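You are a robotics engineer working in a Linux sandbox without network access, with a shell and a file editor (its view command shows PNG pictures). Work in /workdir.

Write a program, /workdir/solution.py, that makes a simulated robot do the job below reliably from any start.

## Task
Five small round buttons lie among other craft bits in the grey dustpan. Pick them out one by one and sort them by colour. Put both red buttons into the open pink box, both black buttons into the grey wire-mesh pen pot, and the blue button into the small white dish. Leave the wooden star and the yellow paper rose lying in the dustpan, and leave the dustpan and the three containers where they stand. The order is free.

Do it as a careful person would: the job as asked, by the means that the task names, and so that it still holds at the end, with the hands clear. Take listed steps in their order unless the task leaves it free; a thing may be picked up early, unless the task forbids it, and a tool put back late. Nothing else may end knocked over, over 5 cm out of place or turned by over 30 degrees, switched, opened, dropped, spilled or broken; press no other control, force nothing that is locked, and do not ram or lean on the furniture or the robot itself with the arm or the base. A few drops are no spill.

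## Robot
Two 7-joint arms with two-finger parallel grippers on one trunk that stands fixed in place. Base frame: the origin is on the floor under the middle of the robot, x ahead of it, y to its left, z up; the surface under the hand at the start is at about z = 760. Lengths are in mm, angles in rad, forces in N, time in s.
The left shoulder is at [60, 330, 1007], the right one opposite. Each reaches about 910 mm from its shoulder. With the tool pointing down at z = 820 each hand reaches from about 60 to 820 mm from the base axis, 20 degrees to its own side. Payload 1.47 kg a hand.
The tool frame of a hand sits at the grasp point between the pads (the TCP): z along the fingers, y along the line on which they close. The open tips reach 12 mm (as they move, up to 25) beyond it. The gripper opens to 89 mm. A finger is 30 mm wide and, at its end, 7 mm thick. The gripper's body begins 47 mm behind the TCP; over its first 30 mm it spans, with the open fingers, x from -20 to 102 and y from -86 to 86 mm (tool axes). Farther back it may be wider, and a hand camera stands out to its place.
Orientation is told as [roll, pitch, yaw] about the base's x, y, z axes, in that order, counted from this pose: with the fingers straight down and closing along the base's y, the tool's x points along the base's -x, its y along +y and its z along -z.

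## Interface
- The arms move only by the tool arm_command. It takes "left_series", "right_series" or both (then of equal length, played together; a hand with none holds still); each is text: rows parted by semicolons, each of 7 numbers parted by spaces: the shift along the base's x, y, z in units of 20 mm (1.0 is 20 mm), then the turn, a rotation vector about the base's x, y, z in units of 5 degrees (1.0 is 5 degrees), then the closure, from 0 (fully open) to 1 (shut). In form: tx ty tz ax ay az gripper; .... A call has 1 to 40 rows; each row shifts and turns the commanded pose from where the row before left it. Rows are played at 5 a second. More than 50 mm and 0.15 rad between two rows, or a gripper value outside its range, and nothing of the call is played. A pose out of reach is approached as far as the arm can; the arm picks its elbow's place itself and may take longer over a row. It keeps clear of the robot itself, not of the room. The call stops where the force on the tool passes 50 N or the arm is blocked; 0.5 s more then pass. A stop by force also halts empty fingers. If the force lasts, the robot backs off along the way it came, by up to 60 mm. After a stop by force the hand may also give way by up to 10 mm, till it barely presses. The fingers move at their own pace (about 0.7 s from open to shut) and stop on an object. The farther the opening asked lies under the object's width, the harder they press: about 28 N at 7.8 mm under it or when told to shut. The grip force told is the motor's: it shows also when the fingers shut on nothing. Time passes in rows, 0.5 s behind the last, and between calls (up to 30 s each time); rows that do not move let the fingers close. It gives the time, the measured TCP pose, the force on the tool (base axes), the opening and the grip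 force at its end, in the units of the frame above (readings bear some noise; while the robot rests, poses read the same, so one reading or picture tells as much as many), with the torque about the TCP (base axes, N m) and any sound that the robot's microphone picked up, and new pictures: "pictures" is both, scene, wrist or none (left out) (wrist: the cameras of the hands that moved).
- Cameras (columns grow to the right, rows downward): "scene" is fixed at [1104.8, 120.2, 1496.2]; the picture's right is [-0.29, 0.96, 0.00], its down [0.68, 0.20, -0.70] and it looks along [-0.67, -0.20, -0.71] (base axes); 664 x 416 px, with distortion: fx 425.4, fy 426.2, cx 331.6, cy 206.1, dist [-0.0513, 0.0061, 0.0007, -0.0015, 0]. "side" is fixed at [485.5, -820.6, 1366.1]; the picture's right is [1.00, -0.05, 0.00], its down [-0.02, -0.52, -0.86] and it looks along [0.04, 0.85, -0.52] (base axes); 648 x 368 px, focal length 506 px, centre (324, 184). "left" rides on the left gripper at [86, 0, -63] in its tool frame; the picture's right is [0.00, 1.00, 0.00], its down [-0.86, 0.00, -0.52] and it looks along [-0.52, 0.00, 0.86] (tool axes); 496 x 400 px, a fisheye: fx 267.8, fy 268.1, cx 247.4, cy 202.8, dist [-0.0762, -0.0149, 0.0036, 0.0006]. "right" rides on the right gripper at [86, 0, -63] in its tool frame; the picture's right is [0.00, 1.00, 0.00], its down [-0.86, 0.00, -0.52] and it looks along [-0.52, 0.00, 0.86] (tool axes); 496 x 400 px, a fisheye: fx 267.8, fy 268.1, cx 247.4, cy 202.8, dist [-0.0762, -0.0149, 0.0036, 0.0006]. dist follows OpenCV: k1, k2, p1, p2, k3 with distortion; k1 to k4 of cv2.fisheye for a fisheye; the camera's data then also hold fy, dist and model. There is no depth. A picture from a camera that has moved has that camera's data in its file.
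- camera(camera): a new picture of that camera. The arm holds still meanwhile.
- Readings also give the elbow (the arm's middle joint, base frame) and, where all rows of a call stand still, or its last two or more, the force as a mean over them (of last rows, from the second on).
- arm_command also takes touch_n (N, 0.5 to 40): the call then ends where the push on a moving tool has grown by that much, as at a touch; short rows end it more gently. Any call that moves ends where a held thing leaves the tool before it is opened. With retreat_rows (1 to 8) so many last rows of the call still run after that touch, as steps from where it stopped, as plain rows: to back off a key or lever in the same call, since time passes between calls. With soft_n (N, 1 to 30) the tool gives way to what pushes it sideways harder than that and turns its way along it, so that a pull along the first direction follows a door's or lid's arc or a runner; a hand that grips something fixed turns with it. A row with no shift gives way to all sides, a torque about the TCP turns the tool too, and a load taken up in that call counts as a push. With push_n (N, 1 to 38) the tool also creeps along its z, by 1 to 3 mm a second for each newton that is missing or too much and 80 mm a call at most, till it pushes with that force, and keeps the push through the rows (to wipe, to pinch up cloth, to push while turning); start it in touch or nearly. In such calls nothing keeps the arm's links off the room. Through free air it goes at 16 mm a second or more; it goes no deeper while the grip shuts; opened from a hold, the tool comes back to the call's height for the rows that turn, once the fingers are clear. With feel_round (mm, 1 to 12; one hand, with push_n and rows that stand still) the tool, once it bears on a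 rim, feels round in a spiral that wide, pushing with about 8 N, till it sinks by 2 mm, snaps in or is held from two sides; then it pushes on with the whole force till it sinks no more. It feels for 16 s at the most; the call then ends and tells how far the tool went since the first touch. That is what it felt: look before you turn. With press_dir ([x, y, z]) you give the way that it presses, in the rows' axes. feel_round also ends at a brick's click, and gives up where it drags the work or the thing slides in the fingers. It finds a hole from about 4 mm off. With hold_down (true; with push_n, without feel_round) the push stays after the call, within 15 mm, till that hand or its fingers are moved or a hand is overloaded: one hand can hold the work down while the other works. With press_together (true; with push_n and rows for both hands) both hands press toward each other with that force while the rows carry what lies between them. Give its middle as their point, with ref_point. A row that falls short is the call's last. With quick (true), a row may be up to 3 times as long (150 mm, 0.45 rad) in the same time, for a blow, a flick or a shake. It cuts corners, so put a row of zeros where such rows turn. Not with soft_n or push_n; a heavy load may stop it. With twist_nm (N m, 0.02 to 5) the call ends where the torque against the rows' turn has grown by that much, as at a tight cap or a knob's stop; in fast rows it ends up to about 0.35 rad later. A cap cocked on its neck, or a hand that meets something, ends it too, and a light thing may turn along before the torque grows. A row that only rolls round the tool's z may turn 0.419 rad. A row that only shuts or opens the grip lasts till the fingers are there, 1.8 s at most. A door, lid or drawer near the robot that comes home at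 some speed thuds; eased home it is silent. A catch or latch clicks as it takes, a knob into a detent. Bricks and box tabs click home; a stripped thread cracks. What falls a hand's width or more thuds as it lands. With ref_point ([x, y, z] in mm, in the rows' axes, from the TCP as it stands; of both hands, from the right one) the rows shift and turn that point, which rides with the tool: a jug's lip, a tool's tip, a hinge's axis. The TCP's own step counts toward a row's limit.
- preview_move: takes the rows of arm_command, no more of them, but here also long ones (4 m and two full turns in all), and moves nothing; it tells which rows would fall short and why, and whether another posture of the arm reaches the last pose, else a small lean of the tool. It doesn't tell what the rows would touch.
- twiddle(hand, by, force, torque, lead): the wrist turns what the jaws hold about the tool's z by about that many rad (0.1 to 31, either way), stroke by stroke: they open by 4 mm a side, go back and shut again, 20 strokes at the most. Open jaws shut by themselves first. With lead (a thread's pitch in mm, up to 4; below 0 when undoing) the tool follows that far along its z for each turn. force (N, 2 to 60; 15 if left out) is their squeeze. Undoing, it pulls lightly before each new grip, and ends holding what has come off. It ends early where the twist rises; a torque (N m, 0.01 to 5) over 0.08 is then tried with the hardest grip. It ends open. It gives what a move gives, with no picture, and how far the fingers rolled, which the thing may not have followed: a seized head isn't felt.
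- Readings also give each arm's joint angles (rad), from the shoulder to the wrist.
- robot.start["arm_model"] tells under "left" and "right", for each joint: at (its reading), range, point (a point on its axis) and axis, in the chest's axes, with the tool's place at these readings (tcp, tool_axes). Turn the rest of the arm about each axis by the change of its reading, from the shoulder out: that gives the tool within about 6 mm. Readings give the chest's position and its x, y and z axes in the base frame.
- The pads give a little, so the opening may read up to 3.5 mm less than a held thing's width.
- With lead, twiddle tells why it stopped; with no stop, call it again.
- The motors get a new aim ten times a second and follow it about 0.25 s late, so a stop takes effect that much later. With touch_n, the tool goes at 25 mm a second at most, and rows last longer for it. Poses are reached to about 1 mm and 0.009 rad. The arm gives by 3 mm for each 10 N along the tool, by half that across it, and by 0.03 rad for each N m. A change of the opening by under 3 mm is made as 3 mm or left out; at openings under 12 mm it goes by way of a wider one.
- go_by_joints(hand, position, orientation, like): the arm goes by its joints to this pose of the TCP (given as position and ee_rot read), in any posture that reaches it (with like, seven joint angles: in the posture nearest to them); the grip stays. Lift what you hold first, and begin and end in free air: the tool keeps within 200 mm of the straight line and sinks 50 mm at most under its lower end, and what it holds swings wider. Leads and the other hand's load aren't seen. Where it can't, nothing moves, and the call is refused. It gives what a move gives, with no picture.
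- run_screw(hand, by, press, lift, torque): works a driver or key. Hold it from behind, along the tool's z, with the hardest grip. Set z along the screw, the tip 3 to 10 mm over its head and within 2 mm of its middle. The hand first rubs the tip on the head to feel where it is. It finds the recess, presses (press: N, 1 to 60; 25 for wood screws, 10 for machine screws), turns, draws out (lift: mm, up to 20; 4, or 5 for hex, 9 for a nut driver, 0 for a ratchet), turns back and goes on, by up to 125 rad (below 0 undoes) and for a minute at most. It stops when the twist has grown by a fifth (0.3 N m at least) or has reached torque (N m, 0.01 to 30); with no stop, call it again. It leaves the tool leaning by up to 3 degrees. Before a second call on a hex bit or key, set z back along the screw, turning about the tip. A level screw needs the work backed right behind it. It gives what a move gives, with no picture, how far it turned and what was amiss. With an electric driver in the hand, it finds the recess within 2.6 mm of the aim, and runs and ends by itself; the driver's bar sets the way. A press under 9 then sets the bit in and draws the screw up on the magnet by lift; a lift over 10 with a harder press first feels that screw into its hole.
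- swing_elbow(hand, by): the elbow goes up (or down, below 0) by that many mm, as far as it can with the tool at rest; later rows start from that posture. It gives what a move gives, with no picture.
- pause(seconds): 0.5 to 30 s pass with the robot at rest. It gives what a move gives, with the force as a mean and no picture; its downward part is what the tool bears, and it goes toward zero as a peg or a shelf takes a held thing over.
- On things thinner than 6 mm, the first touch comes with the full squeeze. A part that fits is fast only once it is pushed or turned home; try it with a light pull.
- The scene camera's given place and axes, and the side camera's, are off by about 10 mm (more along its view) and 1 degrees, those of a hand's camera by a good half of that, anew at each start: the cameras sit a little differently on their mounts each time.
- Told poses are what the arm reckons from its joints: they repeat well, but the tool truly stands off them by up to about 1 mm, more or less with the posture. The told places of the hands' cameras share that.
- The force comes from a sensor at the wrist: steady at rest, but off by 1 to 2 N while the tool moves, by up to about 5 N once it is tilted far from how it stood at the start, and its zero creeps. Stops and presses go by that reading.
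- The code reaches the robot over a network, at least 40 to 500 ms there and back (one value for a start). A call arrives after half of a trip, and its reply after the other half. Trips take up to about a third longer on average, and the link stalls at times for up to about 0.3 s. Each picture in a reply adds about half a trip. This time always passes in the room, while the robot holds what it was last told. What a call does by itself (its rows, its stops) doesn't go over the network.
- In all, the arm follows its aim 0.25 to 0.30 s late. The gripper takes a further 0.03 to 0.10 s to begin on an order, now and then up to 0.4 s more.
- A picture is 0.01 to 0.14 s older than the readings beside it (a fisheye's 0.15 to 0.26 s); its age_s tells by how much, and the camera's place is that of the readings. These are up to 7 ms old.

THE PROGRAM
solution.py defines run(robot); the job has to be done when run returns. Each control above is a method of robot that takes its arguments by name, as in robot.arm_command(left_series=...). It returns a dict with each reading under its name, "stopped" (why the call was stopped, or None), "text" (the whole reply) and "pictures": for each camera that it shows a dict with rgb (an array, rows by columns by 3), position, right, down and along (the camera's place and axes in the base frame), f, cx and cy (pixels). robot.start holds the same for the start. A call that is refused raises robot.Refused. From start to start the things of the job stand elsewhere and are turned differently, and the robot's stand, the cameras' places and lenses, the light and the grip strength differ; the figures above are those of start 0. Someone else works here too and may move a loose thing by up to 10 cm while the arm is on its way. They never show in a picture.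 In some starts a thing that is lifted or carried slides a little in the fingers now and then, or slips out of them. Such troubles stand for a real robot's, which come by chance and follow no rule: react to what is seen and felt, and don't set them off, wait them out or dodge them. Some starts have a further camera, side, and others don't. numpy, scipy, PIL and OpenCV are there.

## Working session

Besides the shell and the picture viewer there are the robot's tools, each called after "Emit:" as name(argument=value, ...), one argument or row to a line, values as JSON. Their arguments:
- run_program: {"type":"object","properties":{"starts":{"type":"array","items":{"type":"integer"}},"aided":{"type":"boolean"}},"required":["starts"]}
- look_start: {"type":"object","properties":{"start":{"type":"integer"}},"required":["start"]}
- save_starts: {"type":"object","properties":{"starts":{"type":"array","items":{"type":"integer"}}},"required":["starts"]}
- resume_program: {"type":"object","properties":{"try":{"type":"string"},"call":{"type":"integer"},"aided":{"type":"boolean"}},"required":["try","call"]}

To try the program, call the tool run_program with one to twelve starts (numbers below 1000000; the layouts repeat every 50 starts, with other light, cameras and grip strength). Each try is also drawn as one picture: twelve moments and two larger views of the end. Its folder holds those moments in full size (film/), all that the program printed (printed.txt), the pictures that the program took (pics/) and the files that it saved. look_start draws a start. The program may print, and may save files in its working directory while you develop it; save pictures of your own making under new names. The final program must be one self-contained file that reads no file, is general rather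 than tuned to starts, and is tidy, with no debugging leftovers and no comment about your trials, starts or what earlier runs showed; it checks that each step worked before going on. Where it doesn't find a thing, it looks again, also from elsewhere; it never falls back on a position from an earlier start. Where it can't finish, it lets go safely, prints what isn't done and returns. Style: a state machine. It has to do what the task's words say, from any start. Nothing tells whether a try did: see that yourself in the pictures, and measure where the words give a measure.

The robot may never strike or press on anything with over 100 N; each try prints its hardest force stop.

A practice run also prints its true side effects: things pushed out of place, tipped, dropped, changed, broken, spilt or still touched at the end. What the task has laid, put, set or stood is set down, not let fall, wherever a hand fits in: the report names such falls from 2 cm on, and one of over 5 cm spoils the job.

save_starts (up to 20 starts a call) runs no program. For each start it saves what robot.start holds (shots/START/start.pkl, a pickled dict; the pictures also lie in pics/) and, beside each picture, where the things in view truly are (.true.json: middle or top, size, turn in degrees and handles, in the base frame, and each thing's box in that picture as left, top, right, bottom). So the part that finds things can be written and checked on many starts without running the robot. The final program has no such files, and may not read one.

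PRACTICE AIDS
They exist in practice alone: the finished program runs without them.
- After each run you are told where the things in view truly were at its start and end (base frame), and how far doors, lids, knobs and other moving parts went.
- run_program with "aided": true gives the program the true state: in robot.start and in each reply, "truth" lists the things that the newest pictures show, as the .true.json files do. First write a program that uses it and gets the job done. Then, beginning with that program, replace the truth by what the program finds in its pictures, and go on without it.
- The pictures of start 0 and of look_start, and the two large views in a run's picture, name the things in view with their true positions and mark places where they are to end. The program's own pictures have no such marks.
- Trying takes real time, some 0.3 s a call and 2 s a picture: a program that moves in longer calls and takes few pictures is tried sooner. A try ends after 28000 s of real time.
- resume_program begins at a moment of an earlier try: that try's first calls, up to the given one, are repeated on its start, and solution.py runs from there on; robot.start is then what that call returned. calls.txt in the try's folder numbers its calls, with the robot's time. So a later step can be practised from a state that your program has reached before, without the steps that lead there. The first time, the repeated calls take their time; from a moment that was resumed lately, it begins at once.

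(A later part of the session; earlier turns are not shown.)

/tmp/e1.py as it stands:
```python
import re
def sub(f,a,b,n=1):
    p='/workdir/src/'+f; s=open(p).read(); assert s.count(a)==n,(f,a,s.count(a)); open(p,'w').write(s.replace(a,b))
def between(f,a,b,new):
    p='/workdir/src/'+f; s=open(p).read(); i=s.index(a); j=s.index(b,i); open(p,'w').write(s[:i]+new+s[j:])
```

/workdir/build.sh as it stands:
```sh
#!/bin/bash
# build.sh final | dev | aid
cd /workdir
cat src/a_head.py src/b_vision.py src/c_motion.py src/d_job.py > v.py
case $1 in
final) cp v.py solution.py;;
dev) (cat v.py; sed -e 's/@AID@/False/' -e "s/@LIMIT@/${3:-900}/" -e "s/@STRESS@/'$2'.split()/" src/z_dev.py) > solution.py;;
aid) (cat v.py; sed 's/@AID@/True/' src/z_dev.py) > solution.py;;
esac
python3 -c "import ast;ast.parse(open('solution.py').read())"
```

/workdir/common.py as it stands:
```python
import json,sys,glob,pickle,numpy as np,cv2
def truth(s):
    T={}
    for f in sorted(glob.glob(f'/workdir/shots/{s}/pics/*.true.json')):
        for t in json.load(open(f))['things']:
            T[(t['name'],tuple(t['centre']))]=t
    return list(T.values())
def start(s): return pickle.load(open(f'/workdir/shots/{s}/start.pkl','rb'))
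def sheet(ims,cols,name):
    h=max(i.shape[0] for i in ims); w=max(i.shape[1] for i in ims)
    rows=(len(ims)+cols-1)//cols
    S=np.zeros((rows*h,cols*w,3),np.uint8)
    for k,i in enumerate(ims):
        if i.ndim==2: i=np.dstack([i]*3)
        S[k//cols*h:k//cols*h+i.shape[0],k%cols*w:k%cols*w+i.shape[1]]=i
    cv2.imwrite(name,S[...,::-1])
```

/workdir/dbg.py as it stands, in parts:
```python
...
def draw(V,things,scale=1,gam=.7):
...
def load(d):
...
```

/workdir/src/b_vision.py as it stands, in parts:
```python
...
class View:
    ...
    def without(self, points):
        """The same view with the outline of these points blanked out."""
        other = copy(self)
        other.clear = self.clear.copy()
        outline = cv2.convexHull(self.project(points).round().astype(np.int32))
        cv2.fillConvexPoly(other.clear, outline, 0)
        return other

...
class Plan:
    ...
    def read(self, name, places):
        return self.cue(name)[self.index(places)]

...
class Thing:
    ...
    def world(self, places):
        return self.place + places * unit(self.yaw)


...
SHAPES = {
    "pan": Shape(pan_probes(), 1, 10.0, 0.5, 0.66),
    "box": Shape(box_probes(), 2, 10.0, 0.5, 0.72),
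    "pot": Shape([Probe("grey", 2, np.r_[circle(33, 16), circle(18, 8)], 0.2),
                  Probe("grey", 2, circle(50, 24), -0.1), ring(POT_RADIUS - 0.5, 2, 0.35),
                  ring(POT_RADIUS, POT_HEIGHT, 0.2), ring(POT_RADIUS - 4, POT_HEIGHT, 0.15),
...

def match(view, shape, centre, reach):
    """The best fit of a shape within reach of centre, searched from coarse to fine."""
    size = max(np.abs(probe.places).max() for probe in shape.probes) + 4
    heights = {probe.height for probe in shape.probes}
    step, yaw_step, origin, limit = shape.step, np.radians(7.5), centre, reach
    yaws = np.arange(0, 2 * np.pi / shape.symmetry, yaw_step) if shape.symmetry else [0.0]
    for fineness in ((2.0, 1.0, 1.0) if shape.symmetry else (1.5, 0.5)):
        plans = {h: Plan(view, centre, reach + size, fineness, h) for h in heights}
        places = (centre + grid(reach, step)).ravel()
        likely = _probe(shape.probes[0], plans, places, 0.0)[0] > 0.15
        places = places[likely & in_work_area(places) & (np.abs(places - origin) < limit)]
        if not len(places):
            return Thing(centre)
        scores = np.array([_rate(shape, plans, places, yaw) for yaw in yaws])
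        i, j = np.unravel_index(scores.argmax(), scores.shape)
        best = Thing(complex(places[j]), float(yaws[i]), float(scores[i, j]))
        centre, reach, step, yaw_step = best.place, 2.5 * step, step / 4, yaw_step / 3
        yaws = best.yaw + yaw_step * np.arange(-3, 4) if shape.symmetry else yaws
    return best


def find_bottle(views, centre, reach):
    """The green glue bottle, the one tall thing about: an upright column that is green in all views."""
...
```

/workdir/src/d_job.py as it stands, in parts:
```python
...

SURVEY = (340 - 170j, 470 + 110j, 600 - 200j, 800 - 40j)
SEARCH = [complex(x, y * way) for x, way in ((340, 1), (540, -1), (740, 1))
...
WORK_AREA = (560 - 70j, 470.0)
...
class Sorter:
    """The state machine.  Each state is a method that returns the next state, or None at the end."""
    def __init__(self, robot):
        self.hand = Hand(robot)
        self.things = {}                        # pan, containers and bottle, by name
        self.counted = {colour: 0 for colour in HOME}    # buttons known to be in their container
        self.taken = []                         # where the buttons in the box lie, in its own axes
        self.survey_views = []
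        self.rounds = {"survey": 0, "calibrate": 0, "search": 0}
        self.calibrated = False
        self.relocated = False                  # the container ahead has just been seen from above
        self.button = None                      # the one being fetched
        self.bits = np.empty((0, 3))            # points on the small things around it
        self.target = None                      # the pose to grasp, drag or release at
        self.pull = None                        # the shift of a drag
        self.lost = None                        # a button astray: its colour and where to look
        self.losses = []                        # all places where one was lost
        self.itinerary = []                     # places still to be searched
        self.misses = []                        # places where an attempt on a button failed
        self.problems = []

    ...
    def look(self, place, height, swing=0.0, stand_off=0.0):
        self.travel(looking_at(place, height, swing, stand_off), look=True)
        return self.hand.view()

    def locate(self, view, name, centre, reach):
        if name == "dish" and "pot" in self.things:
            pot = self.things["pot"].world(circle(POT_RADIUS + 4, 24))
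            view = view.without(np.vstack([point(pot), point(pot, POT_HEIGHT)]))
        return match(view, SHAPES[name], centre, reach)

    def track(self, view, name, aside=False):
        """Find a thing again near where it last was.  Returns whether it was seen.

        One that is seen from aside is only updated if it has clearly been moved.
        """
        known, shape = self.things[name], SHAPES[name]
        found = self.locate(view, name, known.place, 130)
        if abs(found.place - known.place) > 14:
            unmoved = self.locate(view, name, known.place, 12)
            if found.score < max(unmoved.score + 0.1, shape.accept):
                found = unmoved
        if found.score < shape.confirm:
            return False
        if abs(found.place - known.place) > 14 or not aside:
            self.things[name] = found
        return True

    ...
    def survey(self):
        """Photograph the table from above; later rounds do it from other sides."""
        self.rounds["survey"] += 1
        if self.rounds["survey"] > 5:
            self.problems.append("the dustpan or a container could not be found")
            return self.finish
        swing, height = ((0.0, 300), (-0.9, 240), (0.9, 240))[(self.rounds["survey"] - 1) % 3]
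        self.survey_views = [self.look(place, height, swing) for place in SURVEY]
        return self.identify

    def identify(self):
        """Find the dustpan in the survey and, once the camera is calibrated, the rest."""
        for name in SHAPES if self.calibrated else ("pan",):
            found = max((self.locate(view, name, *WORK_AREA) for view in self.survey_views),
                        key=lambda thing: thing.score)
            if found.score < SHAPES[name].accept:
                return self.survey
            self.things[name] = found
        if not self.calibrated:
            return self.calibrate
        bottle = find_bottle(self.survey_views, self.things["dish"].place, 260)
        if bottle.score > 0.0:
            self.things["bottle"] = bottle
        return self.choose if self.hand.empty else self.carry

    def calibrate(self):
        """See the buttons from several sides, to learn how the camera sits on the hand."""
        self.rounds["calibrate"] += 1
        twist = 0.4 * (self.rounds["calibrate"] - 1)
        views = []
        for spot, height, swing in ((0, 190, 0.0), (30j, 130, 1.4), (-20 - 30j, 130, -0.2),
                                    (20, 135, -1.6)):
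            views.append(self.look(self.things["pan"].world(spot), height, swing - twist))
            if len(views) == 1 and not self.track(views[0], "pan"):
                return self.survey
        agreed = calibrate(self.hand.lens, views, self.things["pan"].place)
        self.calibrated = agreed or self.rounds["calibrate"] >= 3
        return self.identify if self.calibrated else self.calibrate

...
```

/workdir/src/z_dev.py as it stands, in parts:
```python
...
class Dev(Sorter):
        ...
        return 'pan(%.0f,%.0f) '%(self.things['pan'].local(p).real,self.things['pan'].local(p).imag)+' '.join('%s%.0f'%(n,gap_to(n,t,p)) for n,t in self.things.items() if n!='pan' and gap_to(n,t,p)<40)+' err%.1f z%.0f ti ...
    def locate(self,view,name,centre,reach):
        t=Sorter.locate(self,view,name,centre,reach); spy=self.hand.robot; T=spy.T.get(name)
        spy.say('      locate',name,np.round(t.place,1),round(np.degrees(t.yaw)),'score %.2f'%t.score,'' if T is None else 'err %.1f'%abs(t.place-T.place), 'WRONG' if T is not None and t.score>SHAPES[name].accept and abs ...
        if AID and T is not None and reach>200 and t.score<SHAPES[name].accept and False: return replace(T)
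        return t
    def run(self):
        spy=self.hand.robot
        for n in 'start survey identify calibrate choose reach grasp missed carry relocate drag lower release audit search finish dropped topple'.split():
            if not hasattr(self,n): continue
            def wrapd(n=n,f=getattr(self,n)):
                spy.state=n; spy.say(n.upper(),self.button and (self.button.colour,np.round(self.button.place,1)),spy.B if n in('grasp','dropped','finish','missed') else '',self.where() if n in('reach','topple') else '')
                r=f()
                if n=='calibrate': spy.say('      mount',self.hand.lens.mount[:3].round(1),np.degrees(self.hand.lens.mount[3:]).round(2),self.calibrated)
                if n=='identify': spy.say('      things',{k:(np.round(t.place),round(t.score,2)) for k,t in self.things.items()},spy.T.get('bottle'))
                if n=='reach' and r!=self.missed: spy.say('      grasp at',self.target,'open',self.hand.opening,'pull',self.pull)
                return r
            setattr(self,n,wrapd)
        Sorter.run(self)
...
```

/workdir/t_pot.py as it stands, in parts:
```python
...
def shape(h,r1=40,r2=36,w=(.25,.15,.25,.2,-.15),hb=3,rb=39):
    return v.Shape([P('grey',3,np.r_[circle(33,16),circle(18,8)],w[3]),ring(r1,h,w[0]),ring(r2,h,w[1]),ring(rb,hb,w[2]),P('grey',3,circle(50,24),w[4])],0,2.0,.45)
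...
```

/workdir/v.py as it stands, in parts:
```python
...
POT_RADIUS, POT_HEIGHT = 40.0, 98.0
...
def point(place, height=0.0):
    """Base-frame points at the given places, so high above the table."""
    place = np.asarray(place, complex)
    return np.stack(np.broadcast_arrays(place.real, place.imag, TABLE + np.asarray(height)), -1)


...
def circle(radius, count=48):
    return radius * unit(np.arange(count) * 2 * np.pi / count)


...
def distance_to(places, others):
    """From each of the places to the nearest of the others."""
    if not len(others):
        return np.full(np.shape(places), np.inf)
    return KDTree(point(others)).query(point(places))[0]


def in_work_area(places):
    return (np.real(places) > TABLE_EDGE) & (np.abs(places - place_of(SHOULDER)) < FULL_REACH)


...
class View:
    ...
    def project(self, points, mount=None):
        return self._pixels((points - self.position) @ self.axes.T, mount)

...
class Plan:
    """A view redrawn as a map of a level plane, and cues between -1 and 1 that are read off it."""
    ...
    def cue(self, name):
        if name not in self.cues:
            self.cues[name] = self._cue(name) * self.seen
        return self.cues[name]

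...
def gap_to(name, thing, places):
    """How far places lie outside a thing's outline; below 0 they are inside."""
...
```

View /workdir/pics/a.png

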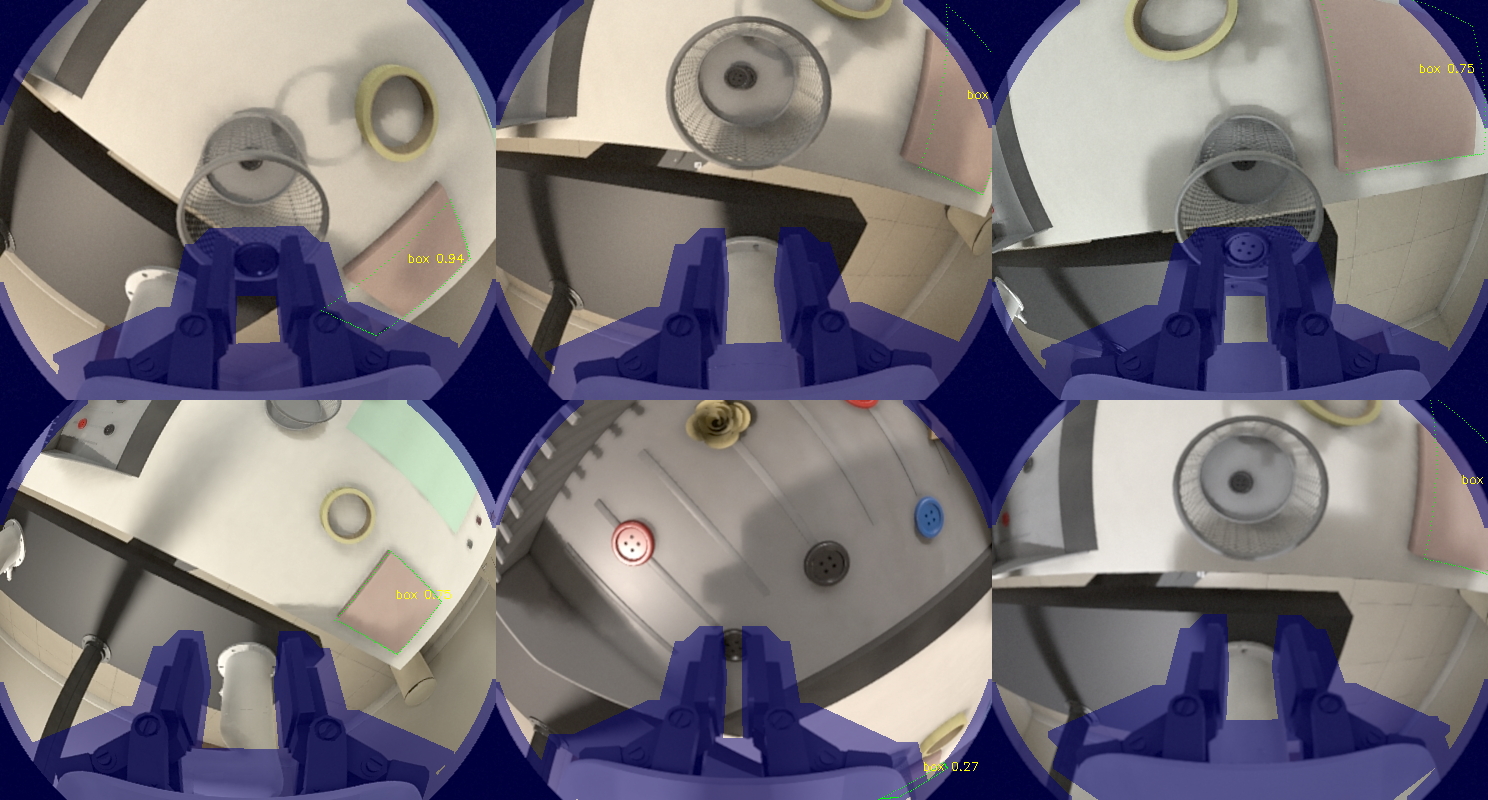

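```bash
cd /workdir && cp -r src src_bak_017 && python3 - <<'E'
exec(open('/tmp/e1.py').read())
sub('b_vision.py','''def match(view, shape, centre, reach):
    """The best fit of a shape within reach of centre, searched from coarse to fine."""''','''def match(view, shape, centre, reach, free=in_work_area):
    """The best fit of a shape at a free place within reach of centre, from coarse to fine."""''')
sub('b_vision.py','places[likely & in_work_area(places) &','places[likely & free(places) &')
sub('d_job.py','SURVEY = (340 - 170j, 470 + 110j, 600 - 200j, 800 - 40j)','SURVEY = (340 - 170j, 400 - 370j, 600 - 200j, 800 - 40j, 470 + 110j)')
sub('d_job.py','''        self.survey_views = []
''','''        self.survey_views = []
        self.decoys = []                        # places where something only looked like the pot
''')
between('d_job.py','    def locate(self','    def track(self','''    def locate(self, view, name, centre, reach, free=in_work_area):
        if name == "dish" and "pot" in self.things:
            pot = self.things["pot"].world(circle(POT_RADIUS + 4, 24))
            view = view.without(np.vstack([point(pot), point(pot, POT_HEIGHT)]))
        return match(view, SHAPES[name], centre, reach, free)

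    def discover(self, name, others):
        """The fit in the survey that a second view bears out best, clear of the other things."""
        def free(places):
            gaps = [gap_to(other, self.things[other], places) for other in others]
            gaps.append(distance_to(places, self.decoys if name == "pot" else []))
            return in_work_area(places) & (np.min(gaps, axis=0) > 25)

        def support(fit):
            scores = [self.locate(view, name, fit.place, 14 if self.calibrated else 30).score
                      for view in self.survey_views]
            return sum(sorted(scores)[-2:])

        fits = [self.locate(view, name, *WORK_AREA, free) for view in self.survey_views]
        best = max(fit.score for fit in fits)
        return max((fit for fit in fits if fit.score >= best - 0.1),
                   key=lambda fit: support(fit) + fit.score)

''')
between('d_job.py','    def identify(self','    def calibrate(self','''    def identify(self):
        """Find the dustpan in the survey and, once the camera is calibrated, the rest."""
        names = list(SHAPES) if self.calibrated else ["pan"]
        for index, name in enumerate(names):
            found = self.discover(name, names[:index])
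            if found.score < (SHAPES[name].confirm if name == "pot" else SHAPES[name].accept):
                return self.survey
            self.things[name] = found
        if not self.calibrated:
            return self.calibrate
        bottle = find_bottle(self.survey_views, self.things["dish"].place, 260)
        if bottle.score > 0.0:
            self.things["bottle"] = bottle
        return self.inspect

    def inspect(self):
        """The wire-mesh pot is easily mistaken from afar: make sure of it from above."""
        place = self.things["pot"].place
        for swing in (0.0, 0.9, -0.9):
            found = self.locate(self.look(place, 150, swing, 70), "pot", place, 130)
            if found.score >= SHAPES["pot"].accept:
                self.things["pot"] = found
                return self.choose if self.hand.empty else self.carry
        self.decoys.append(place)
        return self.identify if len(self.decoys) % 3 else self.survey

''')
sub('d_job.py','''        self.survey_views = [self.look(place, height, swing) for place in SURVEY]
''','''        self.survey_views = [self.look(place, height, swing) for place in SURVEY]
        self.decoys = []
''')
sub('d_job.py','return self.identify if len(self.decoys) % 3 else self.survey','return self.identify if len(self.decoys) < 3 else self.survey')
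sub('z_dev.py','''    def locate(self,view,name,centre,reach):
        t=Sorter.locate(self,view,name,centre,reach); spy=self.hand.robot; T=spy.T.get(name)
''','''    def locate(self,view,name,centre,reach,*free):
        t=Sorter.locate(self,view,name,centre,reach,*free); spy=self.hand.robot; T=spy.T.get(name)
        if spy.state=='identify' and reach<50: return t
''')
sub('z_dev.py',"'start survey identify calibrate","'start survey identify inspect calibrate")
E
./build.sh dev "" 
cat > t_id2.py <<'E'
from dbg import *
from multiprocessing import Pool
import time
runs=sorted(sum([glob.glob('runs/'+a+'*') for a in sys.argv[1:]],[]))
class R: start={}
def job(d):
    cv2.setNumThreads(1); A=load(d); Vs=[]
    for V in A:
        if V.e['state']=='survey': Vs.append(V)
        elif Vs: break
    T={k:v.Thing(*t) for k,t in Vs[-1].e['T'].items()}
    S=v.Sorter(R); S.survey_views=Vs; S.calibrated=True; t0=time.process_time(); r=S.identify(); dt=time.process_time()-t0
    return d[5:],r.__name__,'%.1fs'%dt,' '.join('%s %.2f e%.0f'%(k,t.score,abs(t.place-T[k].place)) for k,t in S.things.items() if k in T)
for r in Pool(2).map(job,runs,1): print(*r)
E
time python3 t_id2.py 015 016 017
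```

```text
015_start24 inspect 6.6s pan 0.92 e1 box 0.94 e2 pot 0.78 e2 dish 0.81 e4 bottle 0.02 e12
015_start31 inspect 7.3s pan 0.79 e2 box 0.86 e3 pot 0.81 e1 dish 0.83 e3
015_start35 inspect 7.3s pan 0.80 e2 box 0.93 e2 pot 0.79 e1 dish 0.81 e2 bottle 0.35 e16
015_start50 inspect 6.1s pan 0.86 e1 box 0.87 e6 pot 0.80 e3 dish 0.80 e2 bottle 0.06 e11
015_start55 inspect 27.2s pan 0.87 e3 box 0.97 e3 pot 0.84 e0 dish 0.83 e3 bottle 0.21 e9
015_start77 inspect 7.0s pan 0.88 e2 box 0.89 e2 pot 0.77 e1 dish 0.79 e1 bottle 0.27 e13
015_start78 inspect 5.6s pan 0.91 e1 box 0.99 e2 pot 0.75 e2 dish 0.79 e0 bottle 0.47 e10
015_start93 inspect 7.0s pan 0.89 e1 box 0.98 e3 pot 0.68 e0 dish 0.85 e1
016_start102 inspect 5.6s pan 0.89 e3 box 0.95 e3 pot 0.79 e1 dish 0.82 e3 bottle 0.31 e154
016_start103 inspect 5.9s pan 0.82 e1 box 0.74 e2 pot 0.73 e2 dish 0.81 e4 bottle 0.15 e134
016_start106 inspect 6.6s pan 0.85 e1 box 0.96 e0 pot 0.77 e0 dish 0.82 e4 bottle 0.15 e15
016_start107 inspect 6.5s pan 0.88 e1 box 0.88 e1 pot 0.81 e4 dish 0.83 e1 bottle 0.26 e11
016_start108 inspect 5.9s pan 0.95 e1 box 0.93 e3 pot 0.84 e2 dish 0.79 e3 bottle 0.23 e9
016_start109 inspect 6.9s pan 0.82 e0 box 0.81 e4 pot 0.76 e3 dish 0.81 e2
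016_start110 inspect 6.6s pan 0.85 e3 box 0.99 e4 pot 0.80 e3 dish 0.81 e4 bottle 0.34 e14
016_start111 inspect 7.5s pan 0.85 e1 box 0.90 e2 pot 0.78 e2 dish 0.80 e2 bottle 0.15 e16
016_start112 inspect 6.2s pan 0.86 e1 box 0.87 e2 pot 0.81 e1 dish 0.81 e3 bottle 0.21 e11
016_start113 inspect 6.7s pan 0.89 e2 box 0.97 e3 pot 0.79 e3 dish 0.79 e6
016_start114 inspect 6.7s pan 0.89 e1 box 0.89 e3 pot 0.73 e2 dish 0.82 e1
016_start115 inspect 6.0s pan 0.77 e0 box 0.91 e4 pot 0.75 e0 dish 0.85 e2 bottle 0.20 e11
017_start116 inspect 5.9s pan 0.88 e1 box 0.93 e2 pot 0.76 e2 dish 0.82 e2
017_start118 inspect 7.4s pan 0.87 e1 box 0.94 e0 pot 0.71 e3 dish 0.79 e2 bottle 0.22 e12
017_start119 inspect 7.2s pan 0.86 e1 box 0.86 e3 pot 0.73 e3 dish 0.85 e2 bottle 0.10 e12
017_start120 inspect 6.6s pan 0.77 e1 box 0.92 e3 pot 0.81 e2 dish 0.85 e4 bottle 0.24 e12
017_start121 inspect 6.4s pan 0.86 e1 box 0.90 e4 pot 0.58 e4 dish 0.83 e5 bottle 0.18 e11
017_start122 inspect 7.3s pan 0.85 e1 box 1.00 e1 pot 0.79 e3 dish 0.81 e1 bottle 0.27 e13
017_start123 inspect 7.1s pan 0.85 e1 box 0.94 e2 pot 0.77 e5 dish 0.80 e3 bottle 0.19 e14
017_start125 inspect 5.8s pan 0.88 e1 box 0.95 e2 pot 0.74 e1 dish 0.81 e1 bottle 0.09 e15
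017_start126 inspect 7.1s pan 0.84 e2 box 0.89 e3 pot 0.70 e2 dish 0.82 e2 bottle 0.10 e14
017_start129 inspect 7.3s pan 0.71 e3 box 0.91 e2 pot 0.75 e1 dish 0.85 e2 bottle 0.24 e10
017_start130 inspect 6.9s pan 0.84 e2 box 0.95 e2 pot 0.76 e2 dish 0.80 e3 bottle 0.48 e8
017_start132 inspect 6.7s pan 0.88 e2 box 0.96 e1 pot 0.73 e2 dish 0.80 e3 bottle 0.06 e12
real	2m7.352s
user	3m44.824s
sys	0m18.752s
```

```bash
cd /workdir && cat > /tmp/s3.py <<'E'
import sys; sys.path.insert(0,'/workdir')
from dbg import *
ims=[]
for run in sys.argv[1:]:
    Vs=[V for V in load('/workdir/runs/'+run) if V.e['state']=='survey'][:4]
    T={k:v.Thing(*t) for k,t in Vs[-1].e['T'].items()}
    b=v.find_bottle(Vs,T['dish'].place,260); print(run,b,T.get('bottle'),T['dish'].place)
    for V in Vs[1:4:2]:
        t=v.match(V,v.SHAPES['box'],T['box'].place,14)
        ims.append(draw(V,[('box',t),('bottle',b)]))
        P=v.Plan(V,T['box'].place,200,1.0,40); c=P.cue('pink'); ims.append(np.uint8(127+127*c)[::-1,::-1])
sheet(ims,4,'/workdir/pics/a.png')
E
python3 /tmp/s3.py 016_start103 016_start109 016_start102
```

```text
016_start103 Thing(place=(691-315j), yaw=0.0, score=0.14519894100430222, colour=None, upended=False) Thing(place=(825-325j), yaw=-1.8325957145940461, score=0.0, colour=None, upended=False) (715-259j)
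016_start109 Thing(place=(951+148j), yaw=0.0, score=0.0, colour=None, upended=False) Thing(place=(825-275j), yaw=-1.8325957145940461, score=0.0, colour=None, upended=False) (751-104j)
016_start102 Thing(place=(672-223j), yaw=0.0, score=0.30911061197546574, colour=None, upended=False) Thing(place=(825-225j), yaw=-1.8325957145940461, score=0.0, colour=None, upended=False) (672-155j)
```

View /workdir/pics/a.png

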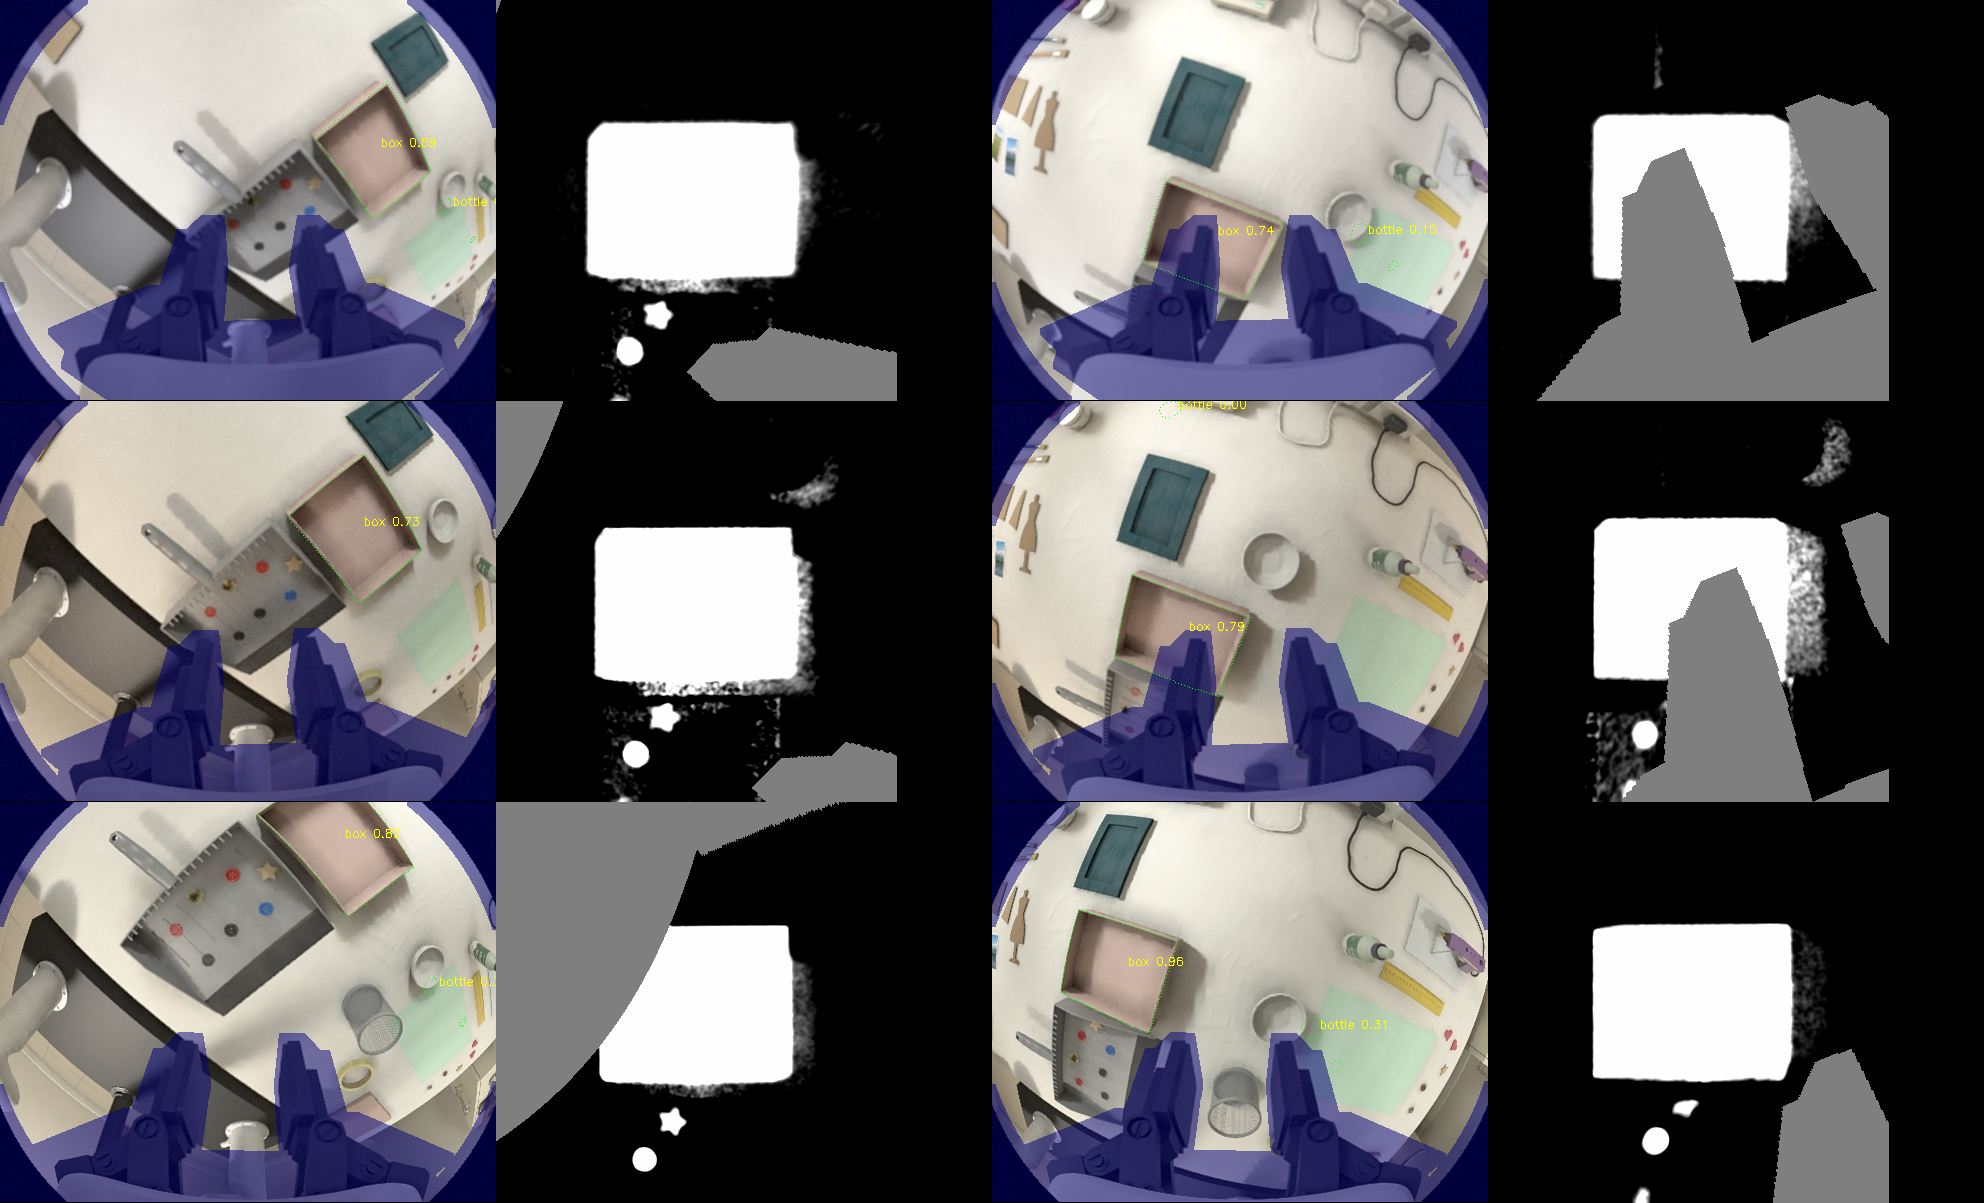

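```bash
cd /workdir && cat > /tmp/s4.py <<'E'
import sys; sys.path.insert(0,'/workdir')
from dbg import *
ims=[]; S=[]
for d in sorted(glob.glob('/workdir/runs/01[3-7]*')+glob.glob('/workdir/runs/01[0-2]*')):
    if not glob.glob(d+'/log.pkl'): continue
    Vs=[V for V in load(d) if V.e['state']=='survey'][:4]
    if len(Vs)<4: continue
    T={k:v.Thing(*t) for k,t in Vs[-1].e['T'].items()}
    for V in Vs: V.e=None
    S.append((d.split('/')[-1],Vs,T))
pickle.dump(S,open('/tmp/surveys.pkl','wb'))
print(len(S))
for run,Vs,T in S:
    if 'bottle' in T: print(run,np.round(T['bottle'].place),'dish %.0f pot %.0f box %.0f'%tuple(v.gap_to(n,T[n],T['bottle'].place) for n in('dish','pot','box')), '%.2f'%v.find_bottle(Vs,T['bottle'].place,20).score)
for run,Vs,T in S[:24:2]:
    for V in Vs[1:4]:
        p=V.project(v.point(T['bottle'].place,60)).astype(int)
        im=cv2.copyMakeBorder(V.picture['rgb'],60,60,60,60,0)[max(p[1]+15,0):p[1]+105,max(p[0]+15,0):p[0]+105]
        if im.shape[:2]==(90,90): ims.append(cv2.resize(im,None,fx=2.4,fy=2.4,interpolation=cv2.INTER_CUBIC))
sheet(ims,9,'/workdir/pics/a.png')
E
python3 /tmp/s4.py
```

```text
57
010_start1 (875-275j) dish 105 pot 270 box 202 0.18
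010_start17 (825-275j) dish 57 pot 513 box 138 0.10
010_start27 (825-225j) dish 176 pot 400 box 277 0.16
010_start43 (875-275j) dish 267 pot 213 box 250 0.03
010_start5 (875-275j) dish 137 pot 496 box 250 0.20
010_start67 (825-275j) dish 57 pot 513 box 138 0.22
010_start78 (925-275j) dish 125 pot 300 box 250 0.50
010_start85 (875-325j) dish 70 pot 370 box 212 0.30
011_start0 (925-225j) dish 98 pot 515 box 193 0.40
011_start24 (875-275j) dish 240 pot 366 box 180 0.03
011_start28 (925-275j) dish 125 pot 300 box 250 0.26
011_start33 (925-275j) dish 261 pot 205 box 348 0.24
011_start4 (825-225j) dish 231 pot 525 box 160 -0.06
011_start42 (925-225j) dish 169 pot 321 box 242 0.41
011_start46 (875-275j) dish 308 pot 342 box 149 0.18
011_start49 (875-275j) dish 308 pot 162 box 132 0.34
012_start42 (925-225j) dish 169 pot 321 box 242 0.44
013_start42 (925-225j) dish 169 pot 321 box 242 0.44
014_start31 (875-325j) dish 310 pot 422 box 250 0.26
014_start35 (875-325j) dish 70 pot 370 box 212 0.40
014_start50 (925-225j) dish 98 pot 515 box 193 0.18
014_start55 (875-275j) dish 137 pot 496 box 250 0.04
014_start77 (825-225j) dish 176 pot 400 box 277 0.32
014_start78 (925-275j) dish 125 pot 300 box 250 0.50
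014_start93 (875-275j) dish 267 pot 213 box 250 0.43
015_start24 (875-275j) dish 240 pot 366 box 180 0.04
015_start31 (875-325j) dish 310 pot 422 box 250 0.24
015_start35 (875-325j) dish 70 pot 370 box 212 0.39
015_start50 (925-225j) dish 98 pot 515 box 193 0.16
015_start55 (875-275j) dish 137 pot 496 box 250 0.06
015_start77 (825-225j) dish 176 pot 400 box 277 0.30
015_start78 (925-275j) dish 125 pot 300 box 250 0.48
015_start93 (875-275j) dish 267 pot 213 box 250 0.43
016_start102 (825-225j) dish 126 pot 275 box 250 0.08
016_start103 (825-325j) dish 86 pot 471 box 168 -0.09
016_start106 (875-275j) dish 99 pot 324 box 214 0.19
016_start107 (875-275j) dish 207 pot 300 box 250 0.27
016_start108 (825-325j) dish 149 pot 547 box 324 0.24
016_start109 (825-275j) dish 144 pot 491 box 170 -0.20
016_start110 (825-325j) dish 117 pot 179 box 317 0.37
016_start111 (875-325j) dish 194 pot 407 box 168 0.16
016_start112 (825-325j) dish 267 pot 471 box 95 0.18
016_start113 (875-275j) dish 243 pot 399 box 98 0.15
016_start114 (925-275j) dish 300 pot 512 box 329 0.18
016_start115 (875-275j) dish 260 pot 455 box 343 0.23
017_start116 (825-275j) dish 331 pot 157 box 279 0.15
017_start118 (875-325j) dish 139 pot 496 box 120 0.22
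017_start119 (825-275j) dish 192 pot 475 box 193 0.11
017_start120 (875-225j) dish 190 pot 478 box 316 0.26
017_start121 (875-275j) dish 177 pot 511 box 250 0.18
017_start122 (875-275j) dish 225 pot 483 box 42 0.28
017_start123 (875-275j) dish 116 pot 482 box 225 0.22
017_start125 (925-325j) dish 167 pot 237 box 250 0.11
017_start126 (875-275j) dish 120 pot 508 box 206 0.15
017_start129 (825-225j) dish 230 pot 497 box 315 0.24
017_start130 (925-275j) dish 182 pot 357 box 217 0.50
017_start132 (875-275j) dish 249 pot 425 box 250 0.09
```

View /workdir/pics/a.png

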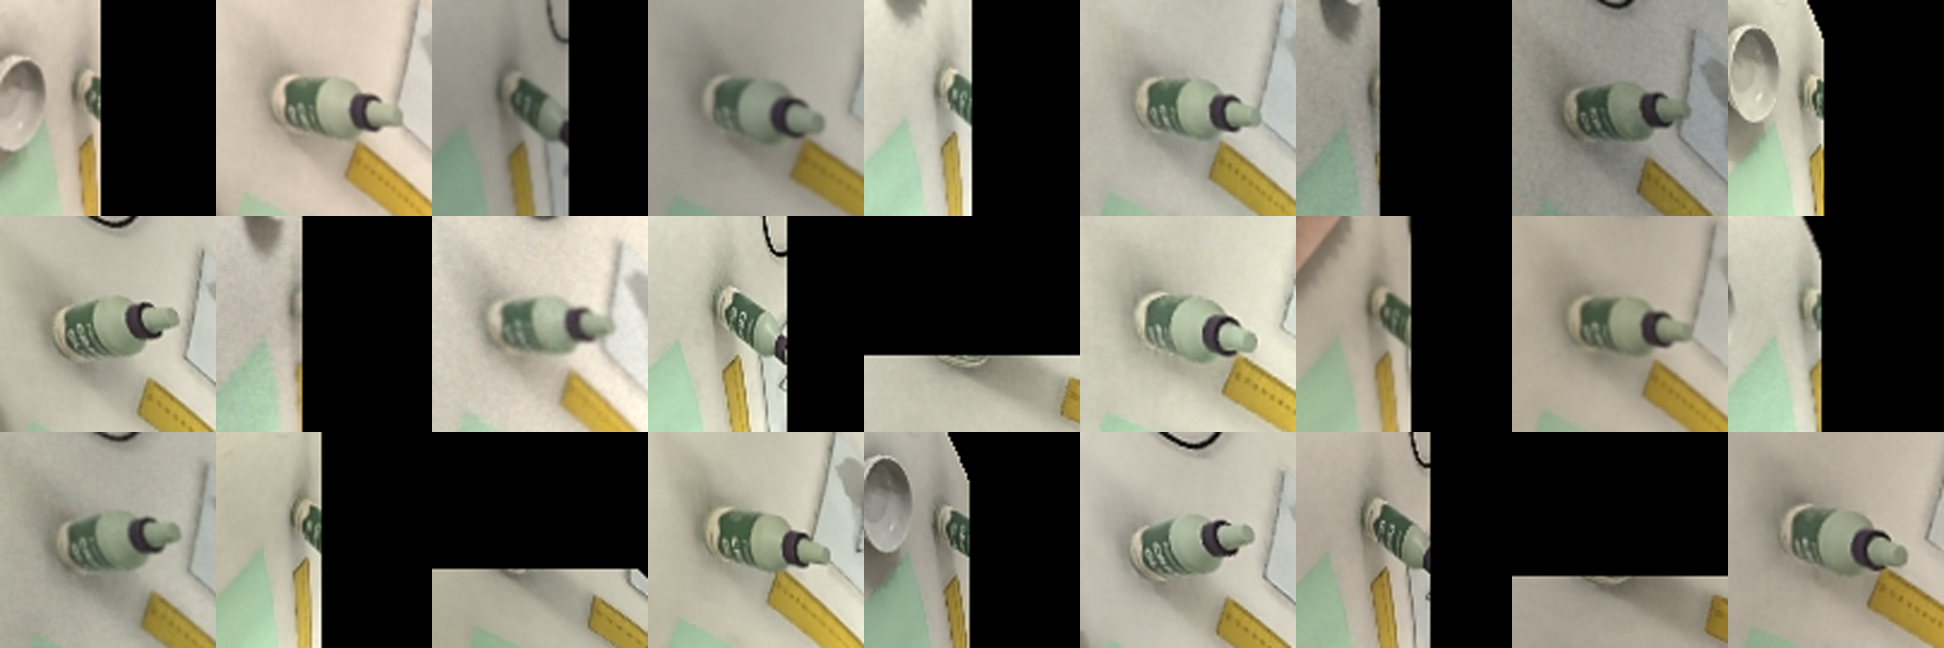

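```bash
cd /workdir && cat > /tmp/s5.py <<'E'
import sys; sys.path.insert(0,'/workdir')
from dbg import *
S=pickle.load(open('/tmp/surveys.pkl','rb'))
ims=[]
for run,Vs,T in S[::12]:
    V=Vs[3]; b=T['bottle'].place
    for h in (0,20,50,75,90,100,110,120,132):
        P=v.Plan(V,b,40,0.4,h); im=np.uint8(np.clip(np.exp(P.colour)*230,0,255))[::-1,::-1].copy()
        for r in(10,20): cv2.circle(im,(100,100),int(r/.4),(255,0,0),1)
        cv2.putText(im,str(h),(3,14),0,.5,(0,0,255)); ims.append(im)
sheet(ims,9,'/workdir/pics/a.png')
for h in range(-10,140,10):
    C=np.array([np.median(v.Plan(Vs[3],T['bottle'].place,4,1,h).colour.reshape(-1,3),0) for run,Vs,T in S])
    print(h,'light',np.percentile(C.mean(1),[5,50,95]).round(2),'green',np.percentile(C[:,1]-np.maximum(C[:,0],C[:,2]),[5,50,95]).round(2))
E
python3 /tmp/s5.py
```

```text
-10 light [-0.91 -0.42 -0.31] green [-0.06 -0.02  0.08]
0 light [-1.01 -0.7  -0.34] green [-0.04  0.05  0.11]
10 light [-1.17 -0.95 -0.72] green [0.05 0.1  0.14]
20 light [-1.15 -0.92 -0.71] green [0.06 0.1  0.14]
30 light [-1.13 -0.94 -0.67] green [0.06 0.11 0.15]
40 light [-1.12 -0.82 -0.38] green [0.04 0.1  0.16]
50 light [-0.53 -0.42 -0.34] green [0.04 0.06 0.09]
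60 light [-0.42 -0.37 -0.32] green [0.03 0.05 0.09]
70 light [-0.44 -0.38 -0.33] green [0.02 0.05 0.08]
80 light [-1.14 -0.43 -0.36] green [-0.12  0.04  0.07]
90 light [-1.37 -1.26 -1.09] green [-0.23 -0.19 -0.07]
100 light [-1.3  -1.23 -0.63] green [-0.21 -0.15  0.02]
110 light [-0.53 -0.45 -0.36] green [0.02 0.05 0.08]
120 light [-0.47 -0.4  -0.34] green [0.03 0.06 0.09]
130 light [-0.57 -0.45 -0.38] green [0.04 0.06 0.09]
```

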